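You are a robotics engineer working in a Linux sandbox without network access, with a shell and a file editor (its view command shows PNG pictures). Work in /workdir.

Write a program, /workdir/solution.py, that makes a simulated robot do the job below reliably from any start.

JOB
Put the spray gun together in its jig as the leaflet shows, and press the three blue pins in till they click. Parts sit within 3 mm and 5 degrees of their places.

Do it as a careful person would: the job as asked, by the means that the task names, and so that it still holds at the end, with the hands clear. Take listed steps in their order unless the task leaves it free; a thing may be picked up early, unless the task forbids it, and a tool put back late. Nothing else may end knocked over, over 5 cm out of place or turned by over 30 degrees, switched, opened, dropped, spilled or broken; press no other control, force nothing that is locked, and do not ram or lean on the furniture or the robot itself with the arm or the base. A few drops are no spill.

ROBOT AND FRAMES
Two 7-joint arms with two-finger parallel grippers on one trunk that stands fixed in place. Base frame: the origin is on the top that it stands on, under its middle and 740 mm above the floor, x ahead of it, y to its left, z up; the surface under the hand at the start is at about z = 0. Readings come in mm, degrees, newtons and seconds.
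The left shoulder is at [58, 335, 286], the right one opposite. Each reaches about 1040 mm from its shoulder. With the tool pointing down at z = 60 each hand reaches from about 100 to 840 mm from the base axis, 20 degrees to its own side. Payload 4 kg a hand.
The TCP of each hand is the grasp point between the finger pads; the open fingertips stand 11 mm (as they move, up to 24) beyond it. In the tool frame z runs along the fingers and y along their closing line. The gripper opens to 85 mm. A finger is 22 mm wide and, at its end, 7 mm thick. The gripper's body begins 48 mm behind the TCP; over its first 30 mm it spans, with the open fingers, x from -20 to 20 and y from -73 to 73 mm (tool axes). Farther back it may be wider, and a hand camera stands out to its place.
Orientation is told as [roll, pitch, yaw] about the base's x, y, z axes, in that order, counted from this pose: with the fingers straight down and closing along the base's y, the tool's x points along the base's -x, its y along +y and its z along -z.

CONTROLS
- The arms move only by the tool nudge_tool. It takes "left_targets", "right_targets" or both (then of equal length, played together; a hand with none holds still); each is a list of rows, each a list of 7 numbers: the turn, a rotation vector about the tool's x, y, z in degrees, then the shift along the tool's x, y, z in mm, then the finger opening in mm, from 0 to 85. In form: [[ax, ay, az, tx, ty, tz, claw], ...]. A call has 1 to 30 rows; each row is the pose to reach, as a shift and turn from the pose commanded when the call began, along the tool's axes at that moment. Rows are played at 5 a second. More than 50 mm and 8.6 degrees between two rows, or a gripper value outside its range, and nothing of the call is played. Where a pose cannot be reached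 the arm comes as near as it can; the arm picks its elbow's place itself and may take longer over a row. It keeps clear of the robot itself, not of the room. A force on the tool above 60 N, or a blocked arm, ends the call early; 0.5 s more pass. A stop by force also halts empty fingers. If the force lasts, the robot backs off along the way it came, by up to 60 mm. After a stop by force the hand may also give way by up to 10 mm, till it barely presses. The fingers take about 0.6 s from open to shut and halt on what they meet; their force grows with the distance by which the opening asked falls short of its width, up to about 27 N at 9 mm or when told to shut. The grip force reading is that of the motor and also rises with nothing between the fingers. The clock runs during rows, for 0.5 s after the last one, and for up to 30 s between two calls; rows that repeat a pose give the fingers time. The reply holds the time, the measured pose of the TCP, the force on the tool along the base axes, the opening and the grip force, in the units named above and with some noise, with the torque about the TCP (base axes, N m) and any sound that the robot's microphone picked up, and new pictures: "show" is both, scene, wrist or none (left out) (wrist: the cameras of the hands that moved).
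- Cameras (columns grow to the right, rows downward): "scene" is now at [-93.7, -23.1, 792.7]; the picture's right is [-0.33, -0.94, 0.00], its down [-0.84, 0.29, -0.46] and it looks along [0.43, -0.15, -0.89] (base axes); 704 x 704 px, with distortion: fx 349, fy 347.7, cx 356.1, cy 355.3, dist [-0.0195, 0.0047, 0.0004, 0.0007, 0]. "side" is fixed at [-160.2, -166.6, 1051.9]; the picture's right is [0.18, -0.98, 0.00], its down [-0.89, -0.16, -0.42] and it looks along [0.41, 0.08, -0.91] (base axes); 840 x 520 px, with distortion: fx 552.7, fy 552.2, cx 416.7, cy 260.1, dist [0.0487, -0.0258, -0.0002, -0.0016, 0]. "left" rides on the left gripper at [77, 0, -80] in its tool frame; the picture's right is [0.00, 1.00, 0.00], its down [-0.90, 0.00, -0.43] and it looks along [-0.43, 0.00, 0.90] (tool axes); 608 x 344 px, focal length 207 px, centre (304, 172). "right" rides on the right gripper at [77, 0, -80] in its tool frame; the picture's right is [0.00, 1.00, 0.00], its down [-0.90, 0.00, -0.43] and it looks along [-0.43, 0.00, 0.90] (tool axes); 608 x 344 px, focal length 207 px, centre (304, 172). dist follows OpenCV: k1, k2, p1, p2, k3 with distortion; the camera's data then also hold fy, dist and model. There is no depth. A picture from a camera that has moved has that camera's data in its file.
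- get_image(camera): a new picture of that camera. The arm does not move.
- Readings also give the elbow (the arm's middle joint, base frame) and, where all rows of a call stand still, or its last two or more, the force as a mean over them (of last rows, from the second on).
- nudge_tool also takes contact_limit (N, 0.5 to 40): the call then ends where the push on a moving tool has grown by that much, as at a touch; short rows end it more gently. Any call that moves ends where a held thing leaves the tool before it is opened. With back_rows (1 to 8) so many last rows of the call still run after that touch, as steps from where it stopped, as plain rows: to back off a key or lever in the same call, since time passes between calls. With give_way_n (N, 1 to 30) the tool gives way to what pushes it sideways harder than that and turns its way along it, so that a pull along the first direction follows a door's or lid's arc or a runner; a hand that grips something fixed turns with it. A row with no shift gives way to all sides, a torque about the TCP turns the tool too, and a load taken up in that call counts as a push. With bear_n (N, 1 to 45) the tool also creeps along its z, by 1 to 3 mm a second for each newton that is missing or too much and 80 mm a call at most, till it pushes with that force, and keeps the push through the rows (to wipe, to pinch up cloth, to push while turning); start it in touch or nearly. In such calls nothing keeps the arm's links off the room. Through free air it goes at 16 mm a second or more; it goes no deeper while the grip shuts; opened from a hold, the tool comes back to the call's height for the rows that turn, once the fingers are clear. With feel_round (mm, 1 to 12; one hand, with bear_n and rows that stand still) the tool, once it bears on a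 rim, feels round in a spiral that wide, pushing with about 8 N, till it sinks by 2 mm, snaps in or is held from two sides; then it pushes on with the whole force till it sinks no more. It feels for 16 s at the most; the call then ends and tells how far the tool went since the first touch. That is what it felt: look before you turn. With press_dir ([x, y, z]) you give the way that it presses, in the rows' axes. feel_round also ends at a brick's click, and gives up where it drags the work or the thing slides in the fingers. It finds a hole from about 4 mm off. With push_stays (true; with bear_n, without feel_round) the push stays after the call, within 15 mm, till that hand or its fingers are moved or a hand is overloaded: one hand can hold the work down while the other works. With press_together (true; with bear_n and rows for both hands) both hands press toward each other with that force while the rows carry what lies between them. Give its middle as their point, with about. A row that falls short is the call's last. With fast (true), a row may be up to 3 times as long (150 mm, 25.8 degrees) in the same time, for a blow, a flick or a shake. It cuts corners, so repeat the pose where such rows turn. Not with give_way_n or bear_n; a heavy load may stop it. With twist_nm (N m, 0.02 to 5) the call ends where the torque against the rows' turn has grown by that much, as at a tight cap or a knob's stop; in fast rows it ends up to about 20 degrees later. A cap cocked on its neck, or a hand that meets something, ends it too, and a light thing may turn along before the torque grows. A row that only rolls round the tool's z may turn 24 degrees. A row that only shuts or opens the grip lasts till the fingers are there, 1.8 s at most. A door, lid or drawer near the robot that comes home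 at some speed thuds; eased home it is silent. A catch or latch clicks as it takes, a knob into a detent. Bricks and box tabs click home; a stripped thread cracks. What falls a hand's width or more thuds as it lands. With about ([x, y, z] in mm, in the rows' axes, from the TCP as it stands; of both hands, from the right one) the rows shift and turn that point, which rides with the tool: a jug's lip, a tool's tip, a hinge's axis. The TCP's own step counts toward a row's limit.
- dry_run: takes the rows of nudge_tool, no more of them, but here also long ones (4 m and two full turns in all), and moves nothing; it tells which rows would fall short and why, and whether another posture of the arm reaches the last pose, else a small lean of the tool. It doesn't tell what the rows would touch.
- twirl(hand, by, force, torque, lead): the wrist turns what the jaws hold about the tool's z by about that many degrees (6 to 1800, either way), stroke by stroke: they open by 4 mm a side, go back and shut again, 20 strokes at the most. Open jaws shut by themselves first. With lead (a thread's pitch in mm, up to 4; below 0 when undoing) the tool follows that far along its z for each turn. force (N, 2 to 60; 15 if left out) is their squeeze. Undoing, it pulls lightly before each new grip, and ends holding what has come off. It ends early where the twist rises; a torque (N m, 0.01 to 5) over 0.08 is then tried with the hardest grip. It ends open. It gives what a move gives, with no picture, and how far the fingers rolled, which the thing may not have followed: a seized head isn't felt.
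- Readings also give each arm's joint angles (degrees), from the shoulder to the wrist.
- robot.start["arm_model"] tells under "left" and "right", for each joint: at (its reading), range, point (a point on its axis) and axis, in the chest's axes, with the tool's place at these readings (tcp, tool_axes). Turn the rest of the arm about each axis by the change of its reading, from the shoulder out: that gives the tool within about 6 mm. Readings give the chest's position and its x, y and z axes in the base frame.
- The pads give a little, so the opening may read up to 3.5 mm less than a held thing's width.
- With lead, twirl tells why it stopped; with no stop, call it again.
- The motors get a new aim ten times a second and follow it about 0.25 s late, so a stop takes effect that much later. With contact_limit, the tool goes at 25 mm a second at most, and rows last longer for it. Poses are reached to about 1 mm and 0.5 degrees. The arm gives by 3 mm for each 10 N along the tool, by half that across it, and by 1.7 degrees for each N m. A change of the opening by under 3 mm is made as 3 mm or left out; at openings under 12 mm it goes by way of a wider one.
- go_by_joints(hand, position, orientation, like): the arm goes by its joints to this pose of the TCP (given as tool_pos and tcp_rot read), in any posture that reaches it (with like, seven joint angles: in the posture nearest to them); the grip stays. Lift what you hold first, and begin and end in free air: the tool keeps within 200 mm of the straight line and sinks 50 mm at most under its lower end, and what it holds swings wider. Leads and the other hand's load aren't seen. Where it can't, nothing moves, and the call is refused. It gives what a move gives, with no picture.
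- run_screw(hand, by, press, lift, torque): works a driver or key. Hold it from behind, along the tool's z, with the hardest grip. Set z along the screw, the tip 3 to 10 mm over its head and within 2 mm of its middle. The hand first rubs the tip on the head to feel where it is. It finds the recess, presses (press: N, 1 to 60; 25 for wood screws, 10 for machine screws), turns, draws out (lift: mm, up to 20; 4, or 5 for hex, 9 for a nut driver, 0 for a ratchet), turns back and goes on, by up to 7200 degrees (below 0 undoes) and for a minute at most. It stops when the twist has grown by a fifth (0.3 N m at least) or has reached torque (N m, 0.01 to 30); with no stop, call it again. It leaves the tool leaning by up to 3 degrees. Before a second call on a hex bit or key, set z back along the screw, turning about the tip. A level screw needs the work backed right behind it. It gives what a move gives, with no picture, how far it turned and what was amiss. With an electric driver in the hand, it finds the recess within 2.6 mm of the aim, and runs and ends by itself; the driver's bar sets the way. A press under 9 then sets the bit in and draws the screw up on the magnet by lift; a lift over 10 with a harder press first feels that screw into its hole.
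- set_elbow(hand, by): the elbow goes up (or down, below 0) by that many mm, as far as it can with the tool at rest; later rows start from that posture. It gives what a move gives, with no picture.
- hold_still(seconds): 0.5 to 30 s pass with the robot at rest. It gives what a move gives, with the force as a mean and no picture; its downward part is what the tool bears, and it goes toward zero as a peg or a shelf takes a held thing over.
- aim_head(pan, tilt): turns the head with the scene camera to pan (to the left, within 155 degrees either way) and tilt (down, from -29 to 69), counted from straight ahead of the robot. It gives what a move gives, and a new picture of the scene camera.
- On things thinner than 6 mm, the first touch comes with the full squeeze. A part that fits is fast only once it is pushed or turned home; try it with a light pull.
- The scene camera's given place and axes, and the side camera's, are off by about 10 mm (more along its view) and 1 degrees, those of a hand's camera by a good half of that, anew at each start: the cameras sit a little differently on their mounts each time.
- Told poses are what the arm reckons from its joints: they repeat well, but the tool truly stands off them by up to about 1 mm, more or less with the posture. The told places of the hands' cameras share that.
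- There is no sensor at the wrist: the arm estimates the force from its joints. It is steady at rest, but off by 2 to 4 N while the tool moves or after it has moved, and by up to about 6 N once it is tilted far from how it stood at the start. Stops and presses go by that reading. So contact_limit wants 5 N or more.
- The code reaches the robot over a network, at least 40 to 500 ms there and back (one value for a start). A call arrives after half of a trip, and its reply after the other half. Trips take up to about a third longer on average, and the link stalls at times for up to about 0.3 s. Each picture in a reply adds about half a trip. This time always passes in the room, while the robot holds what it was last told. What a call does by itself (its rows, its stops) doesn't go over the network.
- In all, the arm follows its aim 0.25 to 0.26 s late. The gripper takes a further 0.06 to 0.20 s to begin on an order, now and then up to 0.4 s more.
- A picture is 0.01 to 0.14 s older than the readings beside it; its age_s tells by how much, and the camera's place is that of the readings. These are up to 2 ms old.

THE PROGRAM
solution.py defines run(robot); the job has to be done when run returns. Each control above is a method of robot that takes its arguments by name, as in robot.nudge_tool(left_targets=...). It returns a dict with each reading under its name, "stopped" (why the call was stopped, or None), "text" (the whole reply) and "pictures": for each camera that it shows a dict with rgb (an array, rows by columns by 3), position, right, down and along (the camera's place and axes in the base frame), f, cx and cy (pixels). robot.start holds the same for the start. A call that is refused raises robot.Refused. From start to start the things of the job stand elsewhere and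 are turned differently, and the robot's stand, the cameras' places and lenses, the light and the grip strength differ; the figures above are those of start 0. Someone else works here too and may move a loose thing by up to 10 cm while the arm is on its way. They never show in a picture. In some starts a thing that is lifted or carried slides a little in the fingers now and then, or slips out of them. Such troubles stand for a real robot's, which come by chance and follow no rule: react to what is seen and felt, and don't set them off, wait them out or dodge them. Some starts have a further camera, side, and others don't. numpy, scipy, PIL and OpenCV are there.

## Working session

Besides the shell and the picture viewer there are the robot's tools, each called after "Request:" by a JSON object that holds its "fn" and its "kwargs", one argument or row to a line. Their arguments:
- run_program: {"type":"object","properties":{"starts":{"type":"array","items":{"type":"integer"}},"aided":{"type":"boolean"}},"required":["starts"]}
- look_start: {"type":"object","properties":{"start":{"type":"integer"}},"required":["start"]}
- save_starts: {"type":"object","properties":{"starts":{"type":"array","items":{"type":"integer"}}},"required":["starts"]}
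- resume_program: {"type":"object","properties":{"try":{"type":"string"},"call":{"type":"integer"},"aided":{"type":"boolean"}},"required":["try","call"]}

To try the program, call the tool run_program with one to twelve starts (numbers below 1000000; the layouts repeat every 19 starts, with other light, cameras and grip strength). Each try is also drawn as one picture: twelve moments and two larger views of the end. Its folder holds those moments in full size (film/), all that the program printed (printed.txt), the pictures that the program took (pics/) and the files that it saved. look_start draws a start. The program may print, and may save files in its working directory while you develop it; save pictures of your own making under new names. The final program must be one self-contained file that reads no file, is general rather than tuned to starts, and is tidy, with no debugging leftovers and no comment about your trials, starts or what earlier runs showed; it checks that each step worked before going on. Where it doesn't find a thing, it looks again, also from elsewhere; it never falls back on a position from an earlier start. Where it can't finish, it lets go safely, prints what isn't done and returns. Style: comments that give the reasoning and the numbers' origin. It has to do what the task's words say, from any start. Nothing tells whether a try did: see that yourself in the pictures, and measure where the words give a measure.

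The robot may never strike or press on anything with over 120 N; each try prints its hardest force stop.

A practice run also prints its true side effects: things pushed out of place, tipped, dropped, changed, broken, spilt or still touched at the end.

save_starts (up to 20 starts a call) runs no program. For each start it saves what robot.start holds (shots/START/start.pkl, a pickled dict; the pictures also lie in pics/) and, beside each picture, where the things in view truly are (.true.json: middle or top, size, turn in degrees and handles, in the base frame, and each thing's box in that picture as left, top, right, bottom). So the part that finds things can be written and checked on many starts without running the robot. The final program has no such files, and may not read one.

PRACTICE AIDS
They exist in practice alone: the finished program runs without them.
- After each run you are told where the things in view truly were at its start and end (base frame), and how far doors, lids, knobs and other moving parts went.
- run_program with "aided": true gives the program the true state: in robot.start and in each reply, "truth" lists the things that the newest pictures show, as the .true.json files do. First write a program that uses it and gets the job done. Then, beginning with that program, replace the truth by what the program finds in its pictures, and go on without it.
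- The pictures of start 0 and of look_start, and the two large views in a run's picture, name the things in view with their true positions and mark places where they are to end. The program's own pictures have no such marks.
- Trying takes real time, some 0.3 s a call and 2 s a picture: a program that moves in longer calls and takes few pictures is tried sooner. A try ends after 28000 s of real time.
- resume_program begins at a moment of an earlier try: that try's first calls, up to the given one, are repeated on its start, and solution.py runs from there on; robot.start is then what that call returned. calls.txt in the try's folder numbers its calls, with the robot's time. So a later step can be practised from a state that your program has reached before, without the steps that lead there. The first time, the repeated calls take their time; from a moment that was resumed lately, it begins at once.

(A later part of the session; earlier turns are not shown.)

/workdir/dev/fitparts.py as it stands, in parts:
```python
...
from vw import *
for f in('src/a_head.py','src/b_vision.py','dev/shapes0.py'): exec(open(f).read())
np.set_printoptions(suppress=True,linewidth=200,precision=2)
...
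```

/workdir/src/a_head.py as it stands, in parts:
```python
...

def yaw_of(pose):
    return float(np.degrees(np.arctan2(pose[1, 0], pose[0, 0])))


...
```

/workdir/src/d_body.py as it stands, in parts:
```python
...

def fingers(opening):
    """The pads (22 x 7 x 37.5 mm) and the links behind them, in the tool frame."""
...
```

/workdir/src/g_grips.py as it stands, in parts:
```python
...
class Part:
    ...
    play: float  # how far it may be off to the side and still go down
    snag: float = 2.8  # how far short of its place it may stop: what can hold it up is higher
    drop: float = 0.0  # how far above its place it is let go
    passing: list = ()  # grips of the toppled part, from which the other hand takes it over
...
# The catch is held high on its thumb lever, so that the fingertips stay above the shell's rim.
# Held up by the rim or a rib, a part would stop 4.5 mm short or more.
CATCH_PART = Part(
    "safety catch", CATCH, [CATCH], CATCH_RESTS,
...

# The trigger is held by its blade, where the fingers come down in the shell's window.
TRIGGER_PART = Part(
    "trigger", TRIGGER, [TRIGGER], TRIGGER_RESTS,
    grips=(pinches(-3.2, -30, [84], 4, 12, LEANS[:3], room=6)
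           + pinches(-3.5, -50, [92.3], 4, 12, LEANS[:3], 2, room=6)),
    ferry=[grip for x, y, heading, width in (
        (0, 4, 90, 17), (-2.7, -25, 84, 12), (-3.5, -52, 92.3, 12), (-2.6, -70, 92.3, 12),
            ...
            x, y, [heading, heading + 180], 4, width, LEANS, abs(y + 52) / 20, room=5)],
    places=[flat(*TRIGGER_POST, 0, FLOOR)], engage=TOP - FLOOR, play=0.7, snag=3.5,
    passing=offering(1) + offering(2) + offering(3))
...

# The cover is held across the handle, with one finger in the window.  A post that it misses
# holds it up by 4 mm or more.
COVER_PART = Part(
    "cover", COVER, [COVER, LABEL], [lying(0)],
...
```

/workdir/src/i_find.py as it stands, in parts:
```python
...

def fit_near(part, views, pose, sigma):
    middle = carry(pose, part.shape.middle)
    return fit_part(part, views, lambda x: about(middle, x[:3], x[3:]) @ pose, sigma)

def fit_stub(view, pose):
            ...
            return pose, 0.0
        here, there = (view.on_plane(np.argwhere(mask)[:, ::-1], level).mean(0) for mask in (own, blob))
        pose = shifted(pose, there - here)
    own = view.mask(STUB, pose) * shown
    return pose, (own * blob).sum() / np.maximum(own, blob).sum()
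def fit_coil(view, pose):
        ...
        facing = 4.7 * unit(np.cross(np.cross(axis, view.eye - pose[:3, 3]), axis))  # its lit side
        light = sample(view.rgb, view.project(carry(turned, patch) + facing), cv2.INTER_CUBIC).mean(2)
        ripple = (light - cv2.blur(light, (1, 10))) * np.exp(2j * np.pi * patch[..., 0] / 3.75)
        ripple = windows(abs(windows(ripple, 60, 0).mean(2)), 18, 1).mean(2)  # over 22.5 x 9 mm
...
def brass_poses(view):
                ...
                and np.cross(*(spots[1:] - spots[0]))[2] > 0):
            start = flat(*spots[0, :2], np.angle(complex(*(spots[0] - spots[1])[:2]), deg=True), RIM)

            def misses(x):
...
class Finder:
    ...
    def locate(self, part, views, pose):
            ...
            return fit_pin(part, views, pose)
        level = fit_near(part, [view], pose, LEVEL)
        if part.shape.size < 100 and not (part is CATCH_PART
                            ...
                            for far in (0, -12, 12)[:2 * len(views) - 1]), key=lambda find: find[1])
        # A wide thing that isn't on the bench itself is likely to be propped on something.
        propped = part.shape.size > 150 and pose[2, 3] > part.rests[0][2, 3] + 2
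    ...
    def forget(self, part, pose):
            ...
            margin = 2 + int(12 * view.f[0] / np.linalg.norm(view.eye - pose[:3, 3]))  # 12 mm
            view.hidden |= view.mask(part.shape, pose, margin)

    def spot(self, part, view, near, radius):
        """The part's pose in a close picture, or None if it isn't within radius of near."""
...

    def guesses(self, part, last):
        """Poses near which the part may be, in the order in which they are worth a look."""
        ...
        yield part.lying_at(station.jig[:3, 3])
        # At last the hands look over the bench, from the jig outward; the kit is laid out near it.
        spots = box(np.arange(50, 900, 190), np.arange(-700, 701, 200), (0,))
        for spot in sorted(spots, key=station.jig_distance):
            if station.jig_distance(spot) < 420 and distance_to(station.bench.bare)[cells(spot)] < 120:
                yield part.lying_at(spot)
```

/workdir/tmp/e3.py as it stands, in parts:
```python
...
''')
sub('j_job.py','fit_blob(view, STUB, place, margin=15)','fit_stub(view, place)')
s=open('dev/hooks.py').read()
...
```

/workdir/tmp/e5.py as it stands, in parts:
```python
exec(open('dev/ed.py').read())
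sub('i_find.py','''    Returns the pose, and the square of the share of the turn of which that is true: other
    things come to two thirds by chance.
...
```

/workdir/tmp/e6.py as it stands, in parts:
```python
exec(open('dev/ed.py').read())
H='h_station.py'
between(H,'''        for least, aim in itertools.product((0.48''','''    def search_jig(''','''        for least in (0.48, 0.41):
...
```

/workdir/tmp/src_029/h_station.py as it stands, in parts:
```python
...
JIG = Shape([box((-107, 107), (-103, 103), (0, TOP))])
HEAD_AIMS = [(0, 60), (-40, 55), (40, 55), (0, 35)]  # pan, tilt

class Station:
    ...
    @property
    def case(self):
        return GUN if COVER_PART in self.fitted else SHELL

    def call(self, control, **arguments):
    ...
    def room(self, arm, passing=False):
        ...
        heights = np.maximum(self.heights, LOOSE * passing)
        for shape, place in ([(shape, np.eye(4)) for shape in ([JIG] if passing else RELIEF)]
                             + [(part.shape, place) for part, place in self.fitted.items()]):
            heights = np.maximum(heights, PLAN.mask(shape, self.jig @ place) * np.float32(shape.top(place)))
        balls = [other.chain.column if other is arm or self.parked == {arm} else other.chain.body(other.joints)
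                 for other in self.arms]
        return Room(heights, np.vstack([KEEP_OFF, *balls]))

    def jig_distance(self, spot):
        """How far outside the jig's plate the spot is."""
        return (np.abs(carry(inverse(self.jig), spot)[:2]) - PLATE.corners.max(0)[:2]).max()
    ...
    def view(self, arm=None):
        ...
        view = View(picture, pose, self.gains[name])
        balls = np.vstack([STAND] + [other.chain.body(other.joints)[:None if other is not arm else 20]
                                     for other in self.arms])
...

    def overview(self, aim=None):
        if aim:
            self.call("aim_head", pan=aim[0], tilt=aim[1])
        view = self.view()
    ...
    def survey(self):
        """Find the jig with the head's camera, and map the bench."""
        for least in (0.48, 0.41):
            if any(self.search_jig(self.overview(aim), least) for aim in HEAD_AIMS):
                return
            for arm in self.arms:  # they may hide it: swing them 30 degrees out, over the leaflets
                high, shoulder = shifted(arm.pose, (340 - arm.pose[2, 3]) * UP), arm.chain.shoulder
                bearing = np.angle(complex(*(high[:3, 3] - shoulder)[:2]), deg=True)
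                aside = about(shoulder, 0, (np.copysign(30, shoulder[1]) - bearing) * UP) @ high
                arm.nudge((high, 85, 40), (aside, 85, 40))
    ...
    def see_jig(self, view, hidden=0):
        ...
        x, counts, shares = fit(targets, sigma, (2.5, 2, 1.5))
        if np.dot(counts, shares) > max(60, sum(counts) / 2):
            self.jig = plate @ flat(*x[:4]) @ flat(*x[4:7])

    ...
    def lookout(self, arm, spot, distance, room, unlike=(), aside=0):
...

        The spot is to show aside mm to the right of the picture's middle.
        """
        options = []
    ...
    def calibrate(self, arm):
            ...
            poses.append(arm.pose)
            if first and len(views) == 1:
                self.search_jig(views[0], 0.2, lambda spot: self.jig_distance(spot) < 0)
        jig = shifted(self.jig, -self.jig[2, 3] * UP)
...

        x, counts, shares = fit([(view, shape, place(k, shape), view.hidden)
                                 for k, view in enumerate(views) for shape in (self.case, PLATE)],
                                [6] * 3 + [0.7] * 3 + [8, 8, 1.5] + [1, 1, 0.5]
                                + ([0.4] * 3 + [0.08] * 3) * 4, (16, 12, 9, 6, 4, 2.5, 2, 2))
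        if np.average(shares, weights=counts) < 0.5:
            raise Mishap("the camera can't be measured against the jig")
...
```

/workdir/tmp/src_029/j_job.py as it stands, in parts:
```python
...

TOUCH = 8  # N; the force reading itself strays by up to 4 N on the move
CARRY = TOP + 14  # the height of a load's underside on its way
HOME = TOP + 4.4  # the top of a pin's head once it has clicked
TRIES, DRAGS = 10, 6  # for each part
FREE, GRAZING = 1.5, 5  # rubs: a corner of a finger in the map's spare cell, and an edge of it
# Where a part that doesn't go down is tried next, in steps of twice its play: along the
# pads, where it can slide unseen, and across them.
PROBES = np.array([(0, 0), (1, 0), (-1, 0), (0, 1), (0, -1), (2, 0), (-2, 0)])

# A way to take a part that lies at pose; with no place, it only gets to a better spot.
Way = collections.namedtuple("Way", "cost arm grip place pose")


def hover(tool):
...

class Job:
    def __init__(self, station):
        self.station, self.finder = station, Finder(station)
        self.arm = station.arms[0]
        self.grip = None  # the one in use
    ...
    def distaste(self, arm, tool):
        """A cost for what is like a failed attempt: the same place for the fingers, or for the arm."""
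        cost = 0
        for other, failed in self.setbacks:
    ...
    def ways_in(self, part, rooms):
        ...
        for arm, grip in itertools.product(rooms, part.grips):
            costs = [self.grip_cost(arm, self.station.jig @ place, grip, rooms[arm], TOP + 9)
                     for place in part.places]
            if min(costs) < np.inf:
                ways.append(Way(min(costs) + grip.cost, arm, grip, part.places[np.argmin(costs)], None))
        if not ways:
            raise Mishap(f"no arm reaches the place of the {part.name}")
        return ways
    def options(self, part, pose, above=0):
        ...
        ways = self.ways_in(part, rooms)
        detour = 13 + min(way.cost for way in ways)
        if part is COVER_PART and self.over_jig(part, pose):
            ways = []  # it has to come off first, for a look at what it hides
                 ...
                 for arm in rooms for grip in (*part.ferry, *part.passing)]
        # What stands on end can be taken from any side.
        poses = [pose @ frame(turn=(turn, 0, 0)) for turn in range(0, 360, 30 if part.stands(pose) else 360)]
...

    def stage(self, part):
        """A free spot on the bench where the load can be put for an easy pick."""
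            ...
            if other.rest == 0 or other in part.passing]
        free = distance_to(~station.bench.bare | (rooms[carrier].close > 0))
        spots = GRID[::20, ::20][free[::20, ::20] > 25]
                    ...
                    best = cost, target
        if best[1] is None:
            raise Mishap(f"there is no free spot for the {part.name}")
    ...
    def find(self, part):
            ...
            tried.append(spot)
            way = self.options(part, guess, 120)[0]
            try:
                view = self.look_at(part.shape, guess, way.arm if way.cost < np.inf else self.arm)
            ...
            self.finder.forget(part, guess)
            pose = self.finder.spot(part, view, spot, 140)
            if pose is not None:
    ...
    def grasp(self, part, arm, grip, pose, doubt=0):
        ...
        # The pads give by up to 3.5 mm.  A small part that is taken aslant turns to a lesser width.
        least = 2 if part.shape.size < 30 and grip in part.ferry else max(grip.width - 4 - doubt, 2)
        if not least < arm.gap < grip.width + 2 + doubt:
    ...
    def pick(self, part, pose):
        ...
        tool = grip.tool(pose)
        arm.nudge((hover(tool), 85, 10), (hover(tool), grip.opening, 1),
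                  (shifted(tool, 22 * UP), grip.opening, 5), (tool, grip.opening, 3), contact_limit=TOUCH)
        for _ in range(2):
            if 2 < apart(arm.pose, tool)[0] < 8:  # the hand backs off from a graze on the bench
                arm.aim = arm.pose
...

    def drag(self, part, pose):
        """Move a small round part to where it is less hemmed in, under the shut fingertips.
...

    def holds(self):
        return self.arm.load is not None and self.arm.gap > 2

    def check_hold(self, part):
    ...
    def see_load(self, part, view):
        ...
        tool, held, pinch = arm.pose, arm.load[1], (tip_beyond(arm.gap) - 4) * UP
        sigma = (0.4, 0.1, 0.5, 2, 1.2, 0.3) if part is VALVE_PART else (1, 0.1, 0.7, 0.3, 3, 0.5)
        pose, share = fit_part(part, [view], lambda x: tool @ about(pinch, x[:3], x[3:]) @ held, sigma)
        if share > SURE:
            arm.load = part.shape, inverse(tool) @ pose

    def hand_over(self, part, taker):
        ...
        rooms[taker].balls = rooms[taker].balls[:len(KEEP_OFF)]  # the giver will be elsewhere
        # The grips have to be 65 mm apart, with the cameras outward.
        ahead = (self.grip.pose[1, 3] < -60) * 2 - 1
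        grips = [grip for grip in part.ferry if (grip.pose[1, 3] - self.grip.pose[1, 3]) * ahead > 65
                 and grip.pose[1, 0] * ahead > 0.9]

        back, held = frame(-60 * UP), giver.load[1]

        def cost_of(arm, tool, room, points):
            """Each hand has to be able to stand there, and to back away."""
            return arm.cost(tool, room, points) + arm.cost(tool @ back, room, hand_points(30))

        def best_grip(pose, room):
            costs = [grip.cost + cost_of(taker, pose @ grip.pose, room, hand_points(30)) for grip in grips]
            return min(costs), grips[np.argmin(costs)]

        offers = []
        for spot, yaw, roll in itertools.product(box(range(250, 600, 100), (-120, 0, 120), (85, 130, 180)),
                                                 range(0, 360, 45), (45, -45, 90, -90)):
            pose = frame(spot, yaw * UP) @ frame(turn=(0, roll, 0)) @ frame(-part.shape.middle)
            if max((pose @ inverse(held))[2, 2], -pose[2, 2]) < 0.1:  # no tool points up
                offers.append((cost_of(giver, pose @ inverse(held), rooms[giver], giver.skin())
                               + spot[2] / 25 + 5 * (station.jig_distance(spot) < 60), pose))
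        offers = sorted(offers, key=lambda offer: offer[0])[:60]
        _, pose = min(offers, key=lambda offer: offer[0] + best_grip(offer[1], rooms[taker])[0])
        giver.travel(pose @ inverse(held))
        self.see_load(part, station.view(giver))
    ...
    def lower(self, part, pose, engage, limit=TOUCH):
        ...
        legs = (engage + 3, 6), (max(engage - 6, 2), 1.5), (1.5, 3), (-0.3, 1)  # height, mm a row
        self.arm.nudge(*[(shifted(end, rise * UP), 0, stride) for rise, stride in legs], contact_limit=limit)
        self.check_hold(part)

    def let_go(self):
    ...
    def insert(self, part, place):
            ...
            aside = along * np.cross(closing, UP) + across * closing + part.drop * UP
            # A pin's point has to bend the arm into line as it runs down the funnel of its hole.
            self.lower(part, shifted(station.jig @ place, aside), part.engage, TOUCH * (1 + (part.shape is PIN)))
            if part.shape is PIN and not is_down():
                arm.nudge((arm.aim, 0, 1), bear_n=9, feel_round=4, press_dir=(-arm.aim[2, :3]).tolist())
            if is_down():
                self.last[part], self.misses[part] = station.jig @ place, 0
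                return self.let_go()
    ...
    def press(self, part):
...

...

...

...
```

```bash
cd /workdir && python3 - <<'E'
exec(open('dev/ed.py').read())
sub('g_grips.py','''# Held up by the rim or a rib, a part would stop 4.5 mm short or more.
''','')
sub('g_grips.py','''    snag: float = 2.8  # how far short of its place it may stop: what can hold it up is higher
''','''    snag: float = 2.8  # how far short of its place it may stop; on a rib it would be 4.5 mm short
''')
sub('g_grips.py','''# The trigger is held by its blade, where the fingers come down in the shell's window.
''','''# The trigger is held by its blade, where the fingers come down in the shell's window.
STATIONS = [(0, 4, 90, 17), (-2.7, -25, 84, 12), (-3.5, -52, 92.3, 12), (-2.6, -70, 92.3, 12),
            (0.9, -105, 97.4, 12)]  # x, y, heading and width along it; its middle is at y = -52
'''.replace('STATIONS = [','SECTIONS = ['))
between('g_grips.py','''    ferry=[grip for x, y, heading, width in (''','''    places=[flat(*TRIGGER_POST''','''    ferry=[grip for x, y, heading, width in SECTIONS for grip in
           pinches(x, y, [heading, heading + 180], 4, width, LEANS, abs(y + 52) / 20, room=5)],
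''')
sub('g_grips.py','''# The cover is held across the handle, with one finger in the window.  A post that it misses
# holds it up by 4 mm or more.
''','''# The cover is held across the handle, with one finger in the window.  Where it misses a post or
# a boss, it stops about 4 mm short or more.
''')
# ---------------- h
sub('h_station.py','HEAD_AIMS = [(0, 60), (-40, 55), (40, 55), (0, 35)]  # pan, tilt','HEAD_AIMS = [(0, 60), (-40, 55), (40, 55), (0, 35)]  # pan, tilt; a picture spans 90 degrees')
sub('h_station.py','''    def case(self):
''','''    def case(self):
        """The shape in the jig: the shell, or the gun once its cover is on."""
''')
between('h_station.py','''        for shape, place in ([(shape, np.eye(4)) for shape in ([JIG]''','''    def jig_distance(''','''        for shape, place in ([(shape, np.eye(4)) for shape in ([JIG] if passing else RELIEF)]
                             + [(part.shape, place) for part, place in self.fitted.items()]):
            top = np.float32(shape.top(place))
            heights = np.maximum(heights, top * PLAN.mask(shape, self.jig @ place))
        balls = [other.chain.column if other is arm or self.parked == {arm}
                 else other.chain.body(other.joints) for other in self.arms]
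        return Room(heights, np.vstack([KEEP_OFF, *balls]))

''')
between('h_station.py','''        balls = np.vstack([STAND] + [other.chain.body''','''        if arm:
            view.hidden |=''','''        # Of its own arm, a hand's camera can see only the first 20 balls, up to the wrist.
        balls = [other.chain.body(other.joints)[:20 if other is arm else None]
                 for other in self.arms]
        view.hidden = view.mask(balls_shape(np.vstack([STAND, *balls]) + [0, 0, 0, 5]), np.eye(4))
''')
sub('h_station.py','''    def overview(self, aim=None):
''','''    def overview(self, aim=None):
        """A picture from the head's camera, which is entered in the map and kept."""
''')
sub('h_station.py','''        """Find the jig with the head's camera, and map the bench."""
''','''        """Find the jig with the head's camera, and map the bench.

        In open view the shell scores over 0.5, and its pictures on the leaflet about 0.4.
        """
''')
sub('h_station.py','''        if np.dot(counts, shares) > max(60, sum(counts) / 2):
''','''        if np.dot(counts, shares) > max(60, sum(counts) / 2):  # else too little of it shows
''')
sub('h_station.py','''        The spot is to show aside mm to the right of the picture's middle.
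''','''        The spot is to show aside mm to the right of the picture's middle.  With a lean of 25
        degrees the camera looks straight down.
''')
sub('h_station.py','''            if first and len(views) == 1:
''','''            if first and len(views) == 1:  # the head's camera may have misplaced it by 30 mm
''')
sub('h_station.py','''        x, counts, shares = fit([(view, shape, place(k, shape), view.hidden)
                                 for k, view in enumerate(views) for shape in (self.case, PLATE)],
                                [6] * 3 + [0.7] * 3 + [8, 8, 1.5] + [1, 1, 0.5]
                                + ([0.4] * 3 + [0.08] * 3) * 4, (16, 12, 9, 6, 4, 2.5, 2, 2))
''','''        # The camera is told to about 6 mm and 0.7 degrees, and the tool to within 1 mm.
        sigma = [6] * 3 + [0.7] * 3 + [8, 8, 1.5] + [1, 1, 0.5] + ([0.4] * 3 + [0.08] * 3) * 4
        x, counts, shares = fit([(view, shape, place(k, shape), view.hidden)
                                 for k, view in enumerate(views) for shape in (self.case, PLATE)],
                                sigma, (16, 12, 9, 6, 4, 2.5, 2, 2))
''')
# ---------------- i
sub('i_find.py','''        here, there = (view.on_plane(np.argwhere(mask)[:, ::-1], level).mean(0) for mask in (own, blob))
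''','''        here, there = (view.on_plane(np.argwhere(mask)[:, ::-1], level).mean(0)
                       for mask in (own, blob))
''')
sub('i_find.py','''        light = sample(view.rgb, view.project(carry(turned, patch) + facing), cv2.INTER_CUBIC).mean(2)
''','''        pixels = view.project(carry(turned, patch) + facing)
        light = sample(view.rgb, pixels, cv2.INTER_CUBIC).mean(2)
''')
sub('i_find.py','''            start = flat(*spots[0, :2], np.angle(complex(*(spots[0] - spots[1])[:2]), deg=True), RIM)
''','''            start = flat(*spots[0, :2], bearing_of(spots[0] - spots[1]), RIM)
''')
sub('a_head.py','''def yaw_of(pose):
    return float(np.degrees(np.arctan2(pose[1, 0], pose[0, 0])))
''','''def bearing_of(vector):
    return float(np.degrees(np.arctan2(vector[1], vector[0])))


def yaw_of(pose):
    return bearing_of(pose[:, 0])
''')
sub('h_station.py','''                bearing = np.angle(complex(*(high[:3, 3] - shoulder)[:2]), deg=True)
''','''                bearing = bearing_of(high[:3, 3] - shoulder)
''')
sub('i_find.py','''def fit_near(part, views, pose, sigma):
''','''def fit_near(part, views, pose, sigma):
    """The same, for a part that may stray from this pose about its middle."""
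''')
between('i_find.py','''        level = fit_near(part, [view], pose, LEVEL)''','''        # A wide thing that isn't on the bench itself''','''        level, sigma = fit_near(part, [view], pose, LEVEL), ASKEW
        if part is CATCH_PART and any(map(self.ground, carry(pose, CATCH.corners[::3]))):
            sigma = FALLEN
        elif part.shape.size < 100:
            return level  # there is nothing to prop it up, or its tilt wouldn't show
        # One picture leaves the height open, so a second is searched along its line of sight.
        ray = unit(carry(pose, part.shape.middle) - views[0].eye)
        askew, share = max((fit_near(part, views, shifted(pose, far * ray), sigma)
                            for far in (0, -12, 12)[:2 * len(views) - 1]), key=lambda find: find[1])
''')
between('i_find.py','''    def spot(self, part, view, near, radius):''','''    def guesses(self''','''    def bears(self, part, level, spot):
        """Whether the part can lie on this level there: a long one may lie across the jig."""
        if part.shape.size < 100:
            return level == self.ground(spot)
        return level == 0 or (level in (FLOOR, RIM, TOP)
                              and self.station.jig_distance(spot) < part.shape.size / 3)

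    def candidates(self, part, view, near, close):
        """(merit, pose) of each good fit of the part, on any of its sides and on any level.

        The usual side, the bench and the place where it is expected are the more likely.
        """
        levels = (0, SEAT, FLOOR, BED, RIM, LEVER, TOP)
        for rest, level in itertools.product(part.rests, levels):
            def wanted(spot):
                return close(spot) and self.bears(part, level, spot)

            if part is SPRING_PART and part.stands(rest):
                rough = [fit_ring(view, flat(*near[:2], 0, level) @ rest)[::-1]]
            else:  # a pin on its head is a mere dot from above: it counts only on the open bench
                backdrop = "bench" if part.stands(rest) else None
                rough = search(view, part.shape, lying(level) @ rest, backdrop, wanted)[:3]
            for score, pose in rough:
                middle = carry(pose, part.shape.middle)
                # The leaflet shows the parts too, but with no bench round them.
                around = view.colours["bench"][view.mask(part.shape, pose, 12) > 0]
                if score > 0.3 and wanted(middle) and (level or around.sum() > 100):
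                    pose, share = self.locate(part, [view], pose)
                    doubt = (np.linalg.norm(middle - near) + level * (part.shape.size > 100)) / 200
                    if share > SURE:
                        yield score + share - doubt - 0.15 * (rest is not part.rests[0]), pose

    def spot(self, part, view, near):
        """The part's pose in a close picture, or None if it isn't anywhere near that point."""
        station = self.station
        pins = [(station.jig @ place)[:3, 3] for done, place in station.fitted.items()
                if done.shape is PIN]

        def close(spot):
            """A part may have been moved by 100 mm; a pin that is already in isn't meant."""
            return (np.linalg.norm((spot - near)[:2]) < 140 + part.shape.size / 2
                    and all(np.linalg.norm((spot - pin)[:2]) > 14 for pin in pins))

        if part is SPRING_PART:
            for score, pose in search(view, BLOCK, np.eye(4), None, close)[:1]:
                if score > 0.5:
                    station.note_slab(BLOCK, pose)
        finds = list(self.candidates(part, view, near, close))
        on_post = station.jig @ part.places[0]
        if part in (CATCH_PART, TRIGGER_PART) and close(on_post[:3, 3]):
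            for turn in (0, -20, 20):  # a post through a lever spoils the image of its colour
                pose, share = fit_near(part, [view], on_post @ flat(0, 0, turn), LEVEL)
                if share > 0.7:
                    finds.append((2 * share, pose))
        if part is VALVE_PART and not finds:
            fits = [fit_near(part, [view], pose, ASKEW) for pose in brass_poses(view)]
            finds = [(share, pose) for pose, share in fits if share > SURE]
        if not finds:
            return None
        pose, self.proof = max(finds, key=lambda find: find[0])[1], view
        station.take_in(view, radius=1.2 * view.eye[2], without=view.mask(part.shape, pose, 3))
        return pose

''')
between('i_find.py','''        # At last the hands look over the bench''',None,'''        # At last the hands look over the bench, from the jig outward; the kit is laid out near it.
        # A picture spans a good 200 mm each way.
        spots = box(np.arange(50, 900, 190), np.arange(-700, 701, 200), (0,))
        for spot in sorted(spots, key=station.jig_distance):
            on_bench = distance_to(station.bench.bare)[cells(spot)] < 120
            if on_bench and station.jig_distance(spot) < 420:
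                yield part.lying_at(spot)
''')
sub('j_job.py','self.finder.spot(part, view, spot, 140)','self.finder.spot(part, view, spot)')
E
grep -n "\.spot(" src/*.py dev/*.py | cut -c1-140; awk 'length>100{print substr(FILENAME,5,1)":"FNR": "$0}' src/[a-i]*.py; python3 dev/same.py tmp/src_029
```

```text
src/j_job.py:150:            pose = self.finder.spot(part, view, spot)
dev/t_spot.py:10:    p=job.finder.spot(part,v,np.array(t['centre'])+(10,10,0),140)
same
```

```bash
cd /workdir && sed -i 's/+(10,10,0),140)/+(10,10,0))/' dev/t_spot.py && python3 - <<'E'
exec(open('dev/ed.py').read())
J='j_job.py'
between(J,'TOUCH = 8','# A way to take a part','''TOUCH = 8  # N; the force reading itself strays by up to 4 N on the move
CARRY = TOP + 14  # the height of a load's underside on its way; a pin's head stands at TOP + 12
HOME = TOP + 4.4  # the top of a pin's head once it has clicked
OVER_GUN = TOP + 9  # below this, the grips are laid out to clear the gun by its true shape
TRIES, DRAGS = 10, 6  # for each part
FREE, GRAZING = 1.5, 5  # rubs: a corner of a finger in the map's spare cell, and an edge of it
# Where a part that doesn't go down is tried next, in steps of twice its play: along the
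# pads, where it can slide unseen, and across them.
PROBES = np.array([(0, 0), (1, 0), (-1, 0), (0, 1), (0, -1), (2, 0), (-2, 0)])
# Besides a mishap, a fit to a picture that shows nothing of use can end in one of the others.
TROUBLES = (Mishap, ArithmeticError, LookupError, ValueError, cv2.error)

''')
sub(J,'''class Job:
    def __init__''','''class Job:
    """The steps of the assembly, and what to do when one of them goes wrong."""

    def __init__''')
sub(J,'''        """A cost for what is like a failed attempt: the same place for the fingers, or for the arm."""
''','''        """A cost for what is like a failed attempt, for the fingers or for the arm."""
''')
sub(J,'''            costs = [self.grip_cost(arm, self.station.jig @ place, grip, rooms[arm], TOP + 9)
                     for place in part.places]
            if min(costs) < np.inf:
                ways.append(Way(min(costs) + grip.cost, arm, grip, part.places[np.argmin(costs)], None))
''','''            costs = [self.grip_cost(arm, self.station.jig @ place, grip, rooms[arm], OVER_GUN)
                     for place in part.places]
            if min(costs) < np.inf:
                place = part.places[np.argmin(costs)]
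                ways.append(Way(min(costs) + grip.cost, arm, grip, place, None))
''')
sub(J,'''        detour = 13 + min(way.cost for way in ways)
''','''        detour = 13 + min(way.cost for way in ways)  # every further lift may end in a drop
''')
between(J,'''        # What stands on end can be taken from any side.''','''    def stage(self''','''        turns = range(0, 360, 30) if part.stands(pose) else [0]  # on end, it has no front
        poses = [pose @ frame(turn=(turn, 0, 0)) for turn in turns]
        options = []
        for way, turned in itertools.product(ways, poses):
            change = 3 * (way.arm is not self.arm) + 2 * (way.arm.mount is None)
            cost = self.grip_cost(way.arm, turned, way.grip, rooms[way.arm], above)
            options.append(way._replace(pose=turned, cost=way.cost + change + cost))
        return sorted(options, key=lambda way: way.cost)

''')
between(J,'''        free = distance_to(~station.bench.bare''','''        if best[1] is None:''','''        # The spots lie 40 mm apart.  A finger and its room to open take 20 mm beside the part.
        free = distance_to(~station.bench.bare | (rooms[carrier].close > 0))
        spots = GRID[::20, ::20][free[::20, ::20] > 25]
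        spots = spots[spots[:, 0] > 110]  # beside the stand the arms are cramped
        goal = (carry(pose, part.shape.middle) + station.jig[:3, 3]) / 2
        appeal = np.minimum(free[cells(spots)], 90) / 8 - np.linalg.norm(spots - goal, axis=1) / 40
        best, count = (np.inf, None), 0
        for spot, yaw in itertools.product(spots[np.argsort(-appeal)], range(0, 360, 30)):
            target = flat(*spot[:2], yaw) @ part.lying_at(0, grip.rest)
            if free[cells(carry(target, part.shape.corners))].min() < 20:
                continue
            count += 1
            if count > 500 or (count > 100 and best[0] < 6):  # the load shouldn't hang for long
                break
            cost = self.grip_cost(carrier, target, grip, rooms[carrier])
            cost += apart(pose, target)[1] / 200
            if cost < best[0]:
                cost += min(self.grip_cost(way.arm, target, way.grip, rooms[way.arm])
                            + way.cost + 3 * (way.arm is not carrier) for way in ways)
                if cost < best[0]:
                    best = cost, target
''')
sub(J,'''            way = self.options(part, guess, 120)[0]
''','''            # The arm that can take it should look; a guess is too rough to mind what is beside it.
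            way = self.options(part, guess, above=120)[0]
''')
sub(J,'''        least = 2 if part.shape.size < 30 and grip in part.ferry''','''        least = 2 if part.small and grip in part.ferry''')
sub(J,'''        arm.nudge((hover(tool), 85, 10), (hover(tool), grip.opening, 1),
                  (shifted(tool, 22 * UP), grip.opening, 5), (tool, grip.opening, 3), contact_limit=TOUCH)
''','''        arm.nudge((hover(tool), 85, 10), (hover(tool), grip.opening, 1),
                  (shifted(tool, 22 * UP), grip.opening, 5), (tool, grip.opening, 3),
                  contact_limit=TOUCH)
''')
between(J,'''    def drag(self, part, pose):''','''    def holds(self):''','''    def drags_for(self, part, pose):
        """(cost, arm, the tool's first and last pose, the part's new pose) of each possible drag.

        Under the shut fingertips a small part slides along lengthwise; sideways it rolls, at
        half their pace.
        """
        rooms = self.rooms()
        pose = flat(*pose[:2, 3], yaw_of(pose), pose[2, 3])
        middle, room, skin = part.shape.middle - 2 * UP, rooms[self.arm], hand_points(0)
        belly = middle + box((-9, 0, 9), (-2, 2), (0,))
        around = middle + box(range(-16, 17, 4), range(-18, 19, 4), (0,))  # what the fingers need

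        def crowding(move):
            """How little room there is after the move, and what stands in the part's way."""
            blocked = room.rub(carry(pose, belly + np.linspace(0, 1, 5)[:, None, None] * move))
            return (room.rub(carry(pose, around + move)) + 10 * (blocked.max() - blocked[0])
                    + abs(move).sum() / 30)

        # Moves are by a half or a whole of its length, and by half of its width.
        moves = [move for move in box((0, 14, -14, 28, -28), (0, 6, -6), (0,)) if move.any()]
        crown = part.shape.pieces[0].mean(0) + 4 * UP  # a little under the top
        for move, arm, yaw, aside in itertools.product(sorted(moves, key=crowding)[:3], rooms,
                                                       range(0, 360, 45), (0, 4, -4)):
            tools = [pose @ tool_pose(crown + (0, aside, 0) + way, yaw) @ FROM_TIPS
                     for way in (0, move * (1, 2, 0))]
            if all(rooms[arm].rub(carry(tool, skin)) < GRAZING for tool in tools):
                cost = sum(arm.cost(tool, rooms[arm], skin) for tool in tools)
                cost += crowding(move) + 3 * (arm is not self.arm) + self.distaste(arm, tools[1])
                yield cost, arm, *tools, pose @ frame(move)

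    def drag(self, part, pose):
        """Move a small part to where it is less hemmed in; tells whether there was room to."""
        cost, *best = min(self.drags_for(part, pose), key=lambda drag: drag[0], default=[np.inf])
        if cost == np.inf:
            return False
        arm, start, end, moved = best
        self.take_over(arm)
        self.drags[part] += 1
        self.setbacks.append((arm, end))  # if it is needed again, it hasn't helped
        arm.travel(shifted(start, 42 * UP))
        arm.set_fingers(0)
        arm.nudge((shifted(start, 16 * UP), 0, 6), (shifted(start, -3 * UP), 0, 1.5),
                  contact_limit=TOUCH)
        arm.nudge((shifted(arm.aim, (end - start)[:3, 3]), 0, 2), bear_n=6)  # just over the noise
        away = hover(arm.aim)
        arm.nudge((shifted(arm.aim, 6 * UP), 0, 2), (away, 0, 12), (away, 85, 1))
        self.last[part] = moved
        return True

    def lift(self, part):
        """Raise the load to its height for carrying, slowly at first."""
        arm = self.arm
        rise = CARRY - carry(arm.pose, arm.skin())[:, 2].min()
        arm.nudge((shifted(arm.aim, 6 * UP), 0, 3), (shifted(arm.aim, max(rise, 7) * UP), 0, 12))
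        self.check_hold(part)

''')
sub('d_body.py','''def fingers(opening):''','''FROM_TIPS = frame((0, 0, -tip_beyond(0)))  # the tool, in the frame of its shut fingertips


def fingers(opening):''')
sub(J,'''        return self.arm.load is not None and self.arm.gap > 2
''','''        return self.arm.load is not None and self.arm.gap > 2  # a pin's shaft is 4.8 mm thick
''')
sub(J,'''        sigma = (0.4, 0.1, 0.5, 2, 1.2, 0.3) if part is VALVE_PART else (1, 0.1, 0.7, 0.3, 3, 0.5)
        pose, share = fit_part(part, [view], lambda x: tool @ about(pinch, x[:3], x[3:]) @ held, sigma)
''','''        sigma = (0.4, 0.1, 0.5, 2, 1.2, 0.3) if part is VALVE_PART else (1, 0.1, 0.7, 0.3, 3, 0.5)
        pose, share = fit_part(part, [view], lambda x: tool @ about(pinch, x[:3], x[3:]) @ held,
                               sigma)
''')
between(J,'''        # The grips have to be 65 mm apart''','''        giver.travel(pose @ inverse(held))''','''        # The grips have to be 65 mm apart, with the cameras outward.
        own = self.grip.pose[1, 3]
        ahead = 1 if own < -60 else -1
        grips = [grip for grip in part.ferry
                 if (grip.pose[1, 3] - own) * ahead > 65 and grip.pose[1, 0] * ahead > 0.9]
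        back, held, ajar = frame(-60 * UP), giver.load[1], hand_points(30)

        def cost_of(arm, tool, room, points):
            """Each hand has to be able to stand there, and to back away."""
            return arm.cost(tool, room, points) + arm.cost(tool @ back, room, ajar)

        def best_grip(pose, room):
            costs = [grip.cost + cost_of(taker, pose @ grip.pose, room, ajar) for grip in grips]
            return min(costs), grips[np.argmin(costs)]

        # The hands meet between the arms, as low as they can and not over the jig.
        offers, spots = [], box(range(250, 600, 100), (-120, 0, 120), (85, 130, 180))
        for spot, yaw, roll in itertools.product(spots, range(0, 360, 45), (45, -45, 90, -90)):
            pose = frame(spot, yaw * UP) @ frame(turn=(0, roll, 0)) @ frame(-part.shape.middle)
            if max((pose @ inverse(held))[2, 2], -pose[2, 2]) < 0.1:  # no tool points up
                offers.append((cost_of(giver, pose @ inverse(held), rooms[giver], giver.skin())
                               + spot[2] / 25 + 5 * (station.jig_distance(spot) < 60), pose))
        offers = sorted(offers, key=lambda offer: offer[0])[:60]
        _, pose = min(offers, key=lambda offer: offer[0] + best_grip(offer[1], rooms[taker])[0])
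''')
sub(J,'''        self.arm.nudge(*[(shifted(end, rise * UP), 0, stride) for rise, stride in legs], contact_limit=limit)
''','''        self.arm.nudge(*[(shifted(end, rise * UP), 0, stride) for rise, stride in legs],
                       contact_limit=limit)
''')
sub(J,'''            # A pin's point has to bend the arm into line as it runs down the funnel of its hole.
            self.lower(part, shifted(station.jig @ place, aside), part.engage, TOUCH * (1 + (part.shape is PIN)))
            if part.shape is PIN and not is_down():
                arm.nudge((arm.aim, 0, 1), bear_n=9, feel_round=4, press_dir=(-arm.aim[2, :3]).tolist())
''','''            # A pin's point has to bend the arm into line as it runs down the funnel of its hole.
            limit = 2 * TOUCH if part.shape is PIN else TOUCH
            self.lower(part, shifted(station.jig @ place, aside), part.engage, limit)
            if part.shape is PIN and not is_down():  # it stands on the funnel's rim: feel for that
                downward = (-arm.aim[2, :3]).tolist()
                arm.nudge((arm.aim, 0, 1), bear_n=9, feel_round=4, press_dir=downward)
''')
between(J,'''        station, options = self.station, []
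        hole, tips''','''        _, arm, home = min(options''','''        station, options = self.station, []
        hole = (station.jig @ part.places[0])[:2, 3]
        for (arm, room), yaw, lean in itertools.product(self.rooms().items(), range(0, 360, 30),
                                                        LEANS[:3]):
            # Leaning tips rest on the rim of the head's top, 4.35 mm from its middle.
            height = HOME + 4.35 * abs(np.tan(np.radians(lean)))
            home = tool_pose((*hole, height), yaw, lean) @ FROM_TIPS
            cost = sum(arm.cost(shifted(home, rise * UP), room, hand_points(0), OVER_GUN)
                       for rise in (-5, 40))
            cost += abs(lean) / 4 + 6 * (arm is not self.arm) + apart(home, arm.pose)[1] / 100
            options.append((cost + self.distaste(arm, home), arm, home))
''')
sub(J,'''        for push in (22, 40):  # N; the arm gives by 0.3 mm for each
''','''        for push in (22, 40):  # N; a push fit takes 30 at the most, and the arm gives 0.3 mm a N
''')
between(J,'''        if part is SPRING_PART:  # its fit strays''','''    def review(self, tool):''','''        if part is SPRING_PART:  # its fit strays by 2.5 mm and 4 degrees; its pocket is tighter
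            seen, share = fit_coil(view, place)
            return share > SURE and apart(seen, place)[0] < 4 and apart(seen, place)[1] < 10
        seen, share = fit_near(part, [view], place, ASKEW if part.shape.size > 150 else LEVEL)
        # A height shows less surely than a place, but what rides on a rib is 4.5 mm up.
        shifts = carry(seen - place, [(0, 0, 0), part.shape.middle]) * [1, 1, 0.7]
        off = np.linalg.norm(shifts, axis=1).max()
        return share > SURE and off < 2.4 and apart(seen, place)[1] < 4

    def seems_in(self, part):
        """The same, from a picture taken for the purpose."""
        place = self.station.jig @ part.places[0]
        return self.sits(part, self.look_at(part.shape, place, self.arm))

''')
sub(J,'''        """See that the inner parts still sit right, and where the jig is, before the cover hides them.
''','''        """Before the cover hides them, see where the jig is and that the inner parts still sit.
''')
between(J,'''    def fetch(self, part):''','''            if not ways:
                raise Mishap(f"no hand can take''','''    def clear_ways(self, part, pose):
        """The possible ways to pick the part up, and whether it is too hemmed in for them.

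        Fingers that close on a wall along with a small part would lift the shell.
        """
        ways = [way for way in self.options(part, pose) if way.cost < np.inf]
        if not part.small or part.stands(pose):
            return ways, False
        rooms = self.rooms()
        rubs = [rooms[way.arm].rub(carry(way.grip.tool(pose), way.grip.points)) for way in ways]
        least = min(rubs, default=np.inf)
        limit = FREE if least <= FREE else GRAZING
        hemmed = least > (FREE if self.over_jig(part, pose) else GRAZING)
        return [way for way, rub in zip(ways, rubs) if rub <= limit], hemmed

    def fetch(self, part):
        """Take the part and put it in; it is first moved if it lies badly for that."""
        station, pose = self.station, self.find(part)
        for _ in range(7):  # enough to drag it out, turn it over twice and set it down afresh
            ways, hemmed = self.clear_ways(part, pose)
            if hemmed and self.drags[part] < DRAGS and self.drag(part, pose):
                pose = self.find(part)
                continue
''')
sub(J,'''            if self.grip_cost(arm, pose, self.grip, room) > self.grip_cost(arm, planned, self.grip, room) + 3:
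                continue  # another grip may suit it better
''','''            now, before = (self.grip_cost(arm, at, self.grip, room) for at in (pose, planned))
            if now > before + 3:
                continue  # as it truly lies, another grip may suit it better
''')
sub(J,'''            if self.grip in part.passing and other.mount is None:
                self.take_over(other)
''','''            if self.grip in part.passing and other.mount is None:
                self.take_over(other)  # its camera has to be measured while its hand is empty
''')
sub(J,'''            next(self.finder.sightings(SPRING_PART, station.overviews), None)  # puts its block on the map
''','''            # The search for the spring puts its block on the map.
            next(self.finder.sightings(SPRING_PART, station.overviews), None)
''')
sub(J,'''                arm.nudge((shifted(arm.aim, -height * UP), 0, max(2, height / 25)), contact_limit=TOUCH)
''','''                stride = max(2, height / 25)  # a call has 30 rows at the most
                arm.nudge((shifted(arm.aim, -height * UP), 0, stride), contact_limit=TOUCH)
''')
sub(J,'''            with contextlib.suppress(Mishap):
                self.set_down(part)
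''','''            with contextlib.suppress(*TROUBLES):
                self.set_down(part)
''')
between(J,'''            except (Mishap, ArithmeticError''',None,'''            except TROUBLES as why:
                print(f"Setback: {why}.")
                failures[left[0]] += getattr(why, "weight", 1)
                with contextlib.suppress(*TROUBLES):
                    self.recover(left[0])


def run(robot):
    job = Job(Station(robot))
    left = job.assemble()
    if job.station.jig is not None:  # else the hands have never come down
        with contextlib.suppress(*TROUBLES):
            job.station.park(job.arm)
    if left:
        print("Not done: " + ", ".join(part.name for part in left) + ".")
    else:
        print("The spray gun is put together.")
''')
E
awk 'length>100{print substr(FILENAME,5,1)":"FNR": "$0}' src/*.py; python3 dev/same.py tmp/src_029; python3 dev/build.py dev/hooks.py;  python3 dev/undef.py; wc -l src/*.py | tail -1
```

```text
same
undefined self in top
undefined pose in top
unused local inset slab
unused local z slab
unused local j slab
unused local k slab
unused local rays balls_shape
unused local radius forward
unused local x heading_and_lean
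unused local y heading_and_lean
unused local skin swing
unused local skin route
unused local back pinches
unused local place calibrate
unused local pipes fit_part
unused local rest sightings
unused local detour options
unused local room sight
unused local crown drags_for
unused local yaw drags_for
unused local aside drags_for
unused local ahead hand_over
unused local end lower
unused local rooms clear_ways
unused local limit clear_ways
unused globals ['_HELD', '_K', '_os', '_time', 'restore', 'toppled']
  2354 total
```

```bash
cd /workdir && python3 - <<'E'
exec(open('dev/ed.py').read())
sub('j_job.py',"# the height of a load's underside on its way; a pin's head stands at TOP + 12","# the height of a load's underside on its way: about 10 mm over the pins")
E
cat dev/drops.py dev/drops2.py; cat dev/t_spot.py; cat dev/ck.py
```

```text
# ---- stress test: every part is dropped once on its way ----
_bring = Job.bring; _DROPPED = set(); _RNG = []
def _brought(self, pose, rise):
    arm, st = self.arm, self.station
    part = next(p for p in PARTS if p not in st.fitted)
    if part in _DROPPED: return _bring(self, pose, rise)
    if not _RNG: _RNG.append(np.random.default_rng(int(abs(st.jig[0, 3] * 1000 + arm.pose[1, 3] * 77777))))
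    rng = _RNG[0]; _DROPPED.add(part)
    tool = pose @ inverse(arm.load[1]); goal = shifted(tool, max(CARRY - carry(tool, arm.skin())[:, 2].min(), rise) * UP)
    room = st.room(arm, passing=True)
    poses, postures, rubs = arm.route(goal, room)
    k = int(rng.integers(1, len(poses)))
    if k > 1: arm.follow(room, poses[:k], postures[:k], rubs[:k])
    tilt = {CATCH_PART: 22, TRIGGER_PART: 22, SPRING_PART: 15}.get(part, 3)
    end = shifted(poses[k], (8 if tilt > 5 else 0) * UP) @ frame(turn=(rng.uniform(-tilt, tilt), rng.uniform(-8, 8) * (tilt > 5), 0))
    step = inverse(arm.aim) @ end; mid = arm.aim @ frame(0.6 * step[:3, 3], 0.6 * turn_of(step))
    arm.nudge((mid, 0, 25), (end, arm.gap + 14, 25)); arm.glide(shifted(poses[k], 8 * UP), 0); arm.set_fingers(0)
    raise Mishap(f'DROP {part.name[:4]}')
Job.bring = _brought

# ---- stress test: the small parts are dropped at random over the jig ----
_bring = Job.bring; _DROPPED = collections.Counter(); _RNG = []; TRIES = 16
def _brought(self, pose, rise):
    arm, st = self.arm, self.station
    part = next(p for p in PARTS if p not in st.fitted)
    if _DROPPED[part] >= (3 if part is SPRING_PART else 1 if part.shape is PIN else 0) or not self.over_jig(part, pose): return _bring(self, pose, rise)
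    if not _RNG: _RNG.append(np.random.default_rng(int(abs(st.jig[0, 3] * 1000 + arm.pose[1, 3] * 77777))))
    rng = _RNG[0]; _DROPPED[part] += 1
    _bring(self, pose, rise)
    for _ in range(50):
        spot = carry(st.jig, (rng.uniform(-90, 95), rng.uniform(-85, 95), 0))
        end = about(arm.pose[:3, 3], (spot - pose[:3, 3]) * [1, 1, 0], rng.uniform(-35, 35) * UP) @ arm.pose
        if cv2.pointPolygonTest(np.float32(OUTLINE), carry(inverse(st.jig), spot)[:2].tolist(), True) > -8 and arm.cost(end, st.room(arm, passing=True), arm.skin()) < 6: break
    arm.travel(end); arm.set_fingers(arm.gap + 14); arm.set_fingers(0)
    raise Mishap(f'DROP {part.name[:5]}')
Job.bring = _brought
# t_spot.py RUN part view...: what spot finds in these pictures, against the truth
exec(open('dev/ck.py').read())
run=rundir(sys.argv[1]); part=PARTS[int(sys.argv[2])]
name={0:'safety catch',1:'trigger',2:'trigger spring'}[int(sys.argv[2])]
for n in map(int,sys.argv[3:]):
    job=getck(run,max(k for k in cks(run) if k<=n)); v=getview(run,n)
    t=[t for t in v.d['truth'] if t['name']==name]
    if not t: print(n,'not in view'); continue
    t=t[0]; t0=time.time()
    p=job.finder.spot(part,v,np.array(t['centre'])+(10,10,0))
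    print(n,t['centre'],t['yaw'],'->',None if p is None else (carry(p,part.shape.middle),round(yaw_of(p),1),p[2,2].round(2)),round(time.time()-t0,1))
exec(open('dev/replay.py').read())
class _Loader(pickle.Unpickler):
    def persistent_load(self, k): return PARTS[k[1]] if k[0] == 'part' else [*PARTS[k[1]].grips, *PARTS[k[1]].ferry, *PARTS[k[1]].passing][k[2]] if k[0] == 'grip' else globals()[k[1]] if k[0] == 'name' else Fake
def cks(run): return sorted(int(f.split('ck')[-1][:-7]) for f in glob.glob(run+'/ck*.pkl.gz'))
def getck(run,n): return _Loader(gzip.open(f'{run}/ck{n}.pkl.gz')).load()[0]
```

```bash
cd /workdir && python3 dev/build.py dev/hooks.py dev/drops.py
```

```text
(no output)
```

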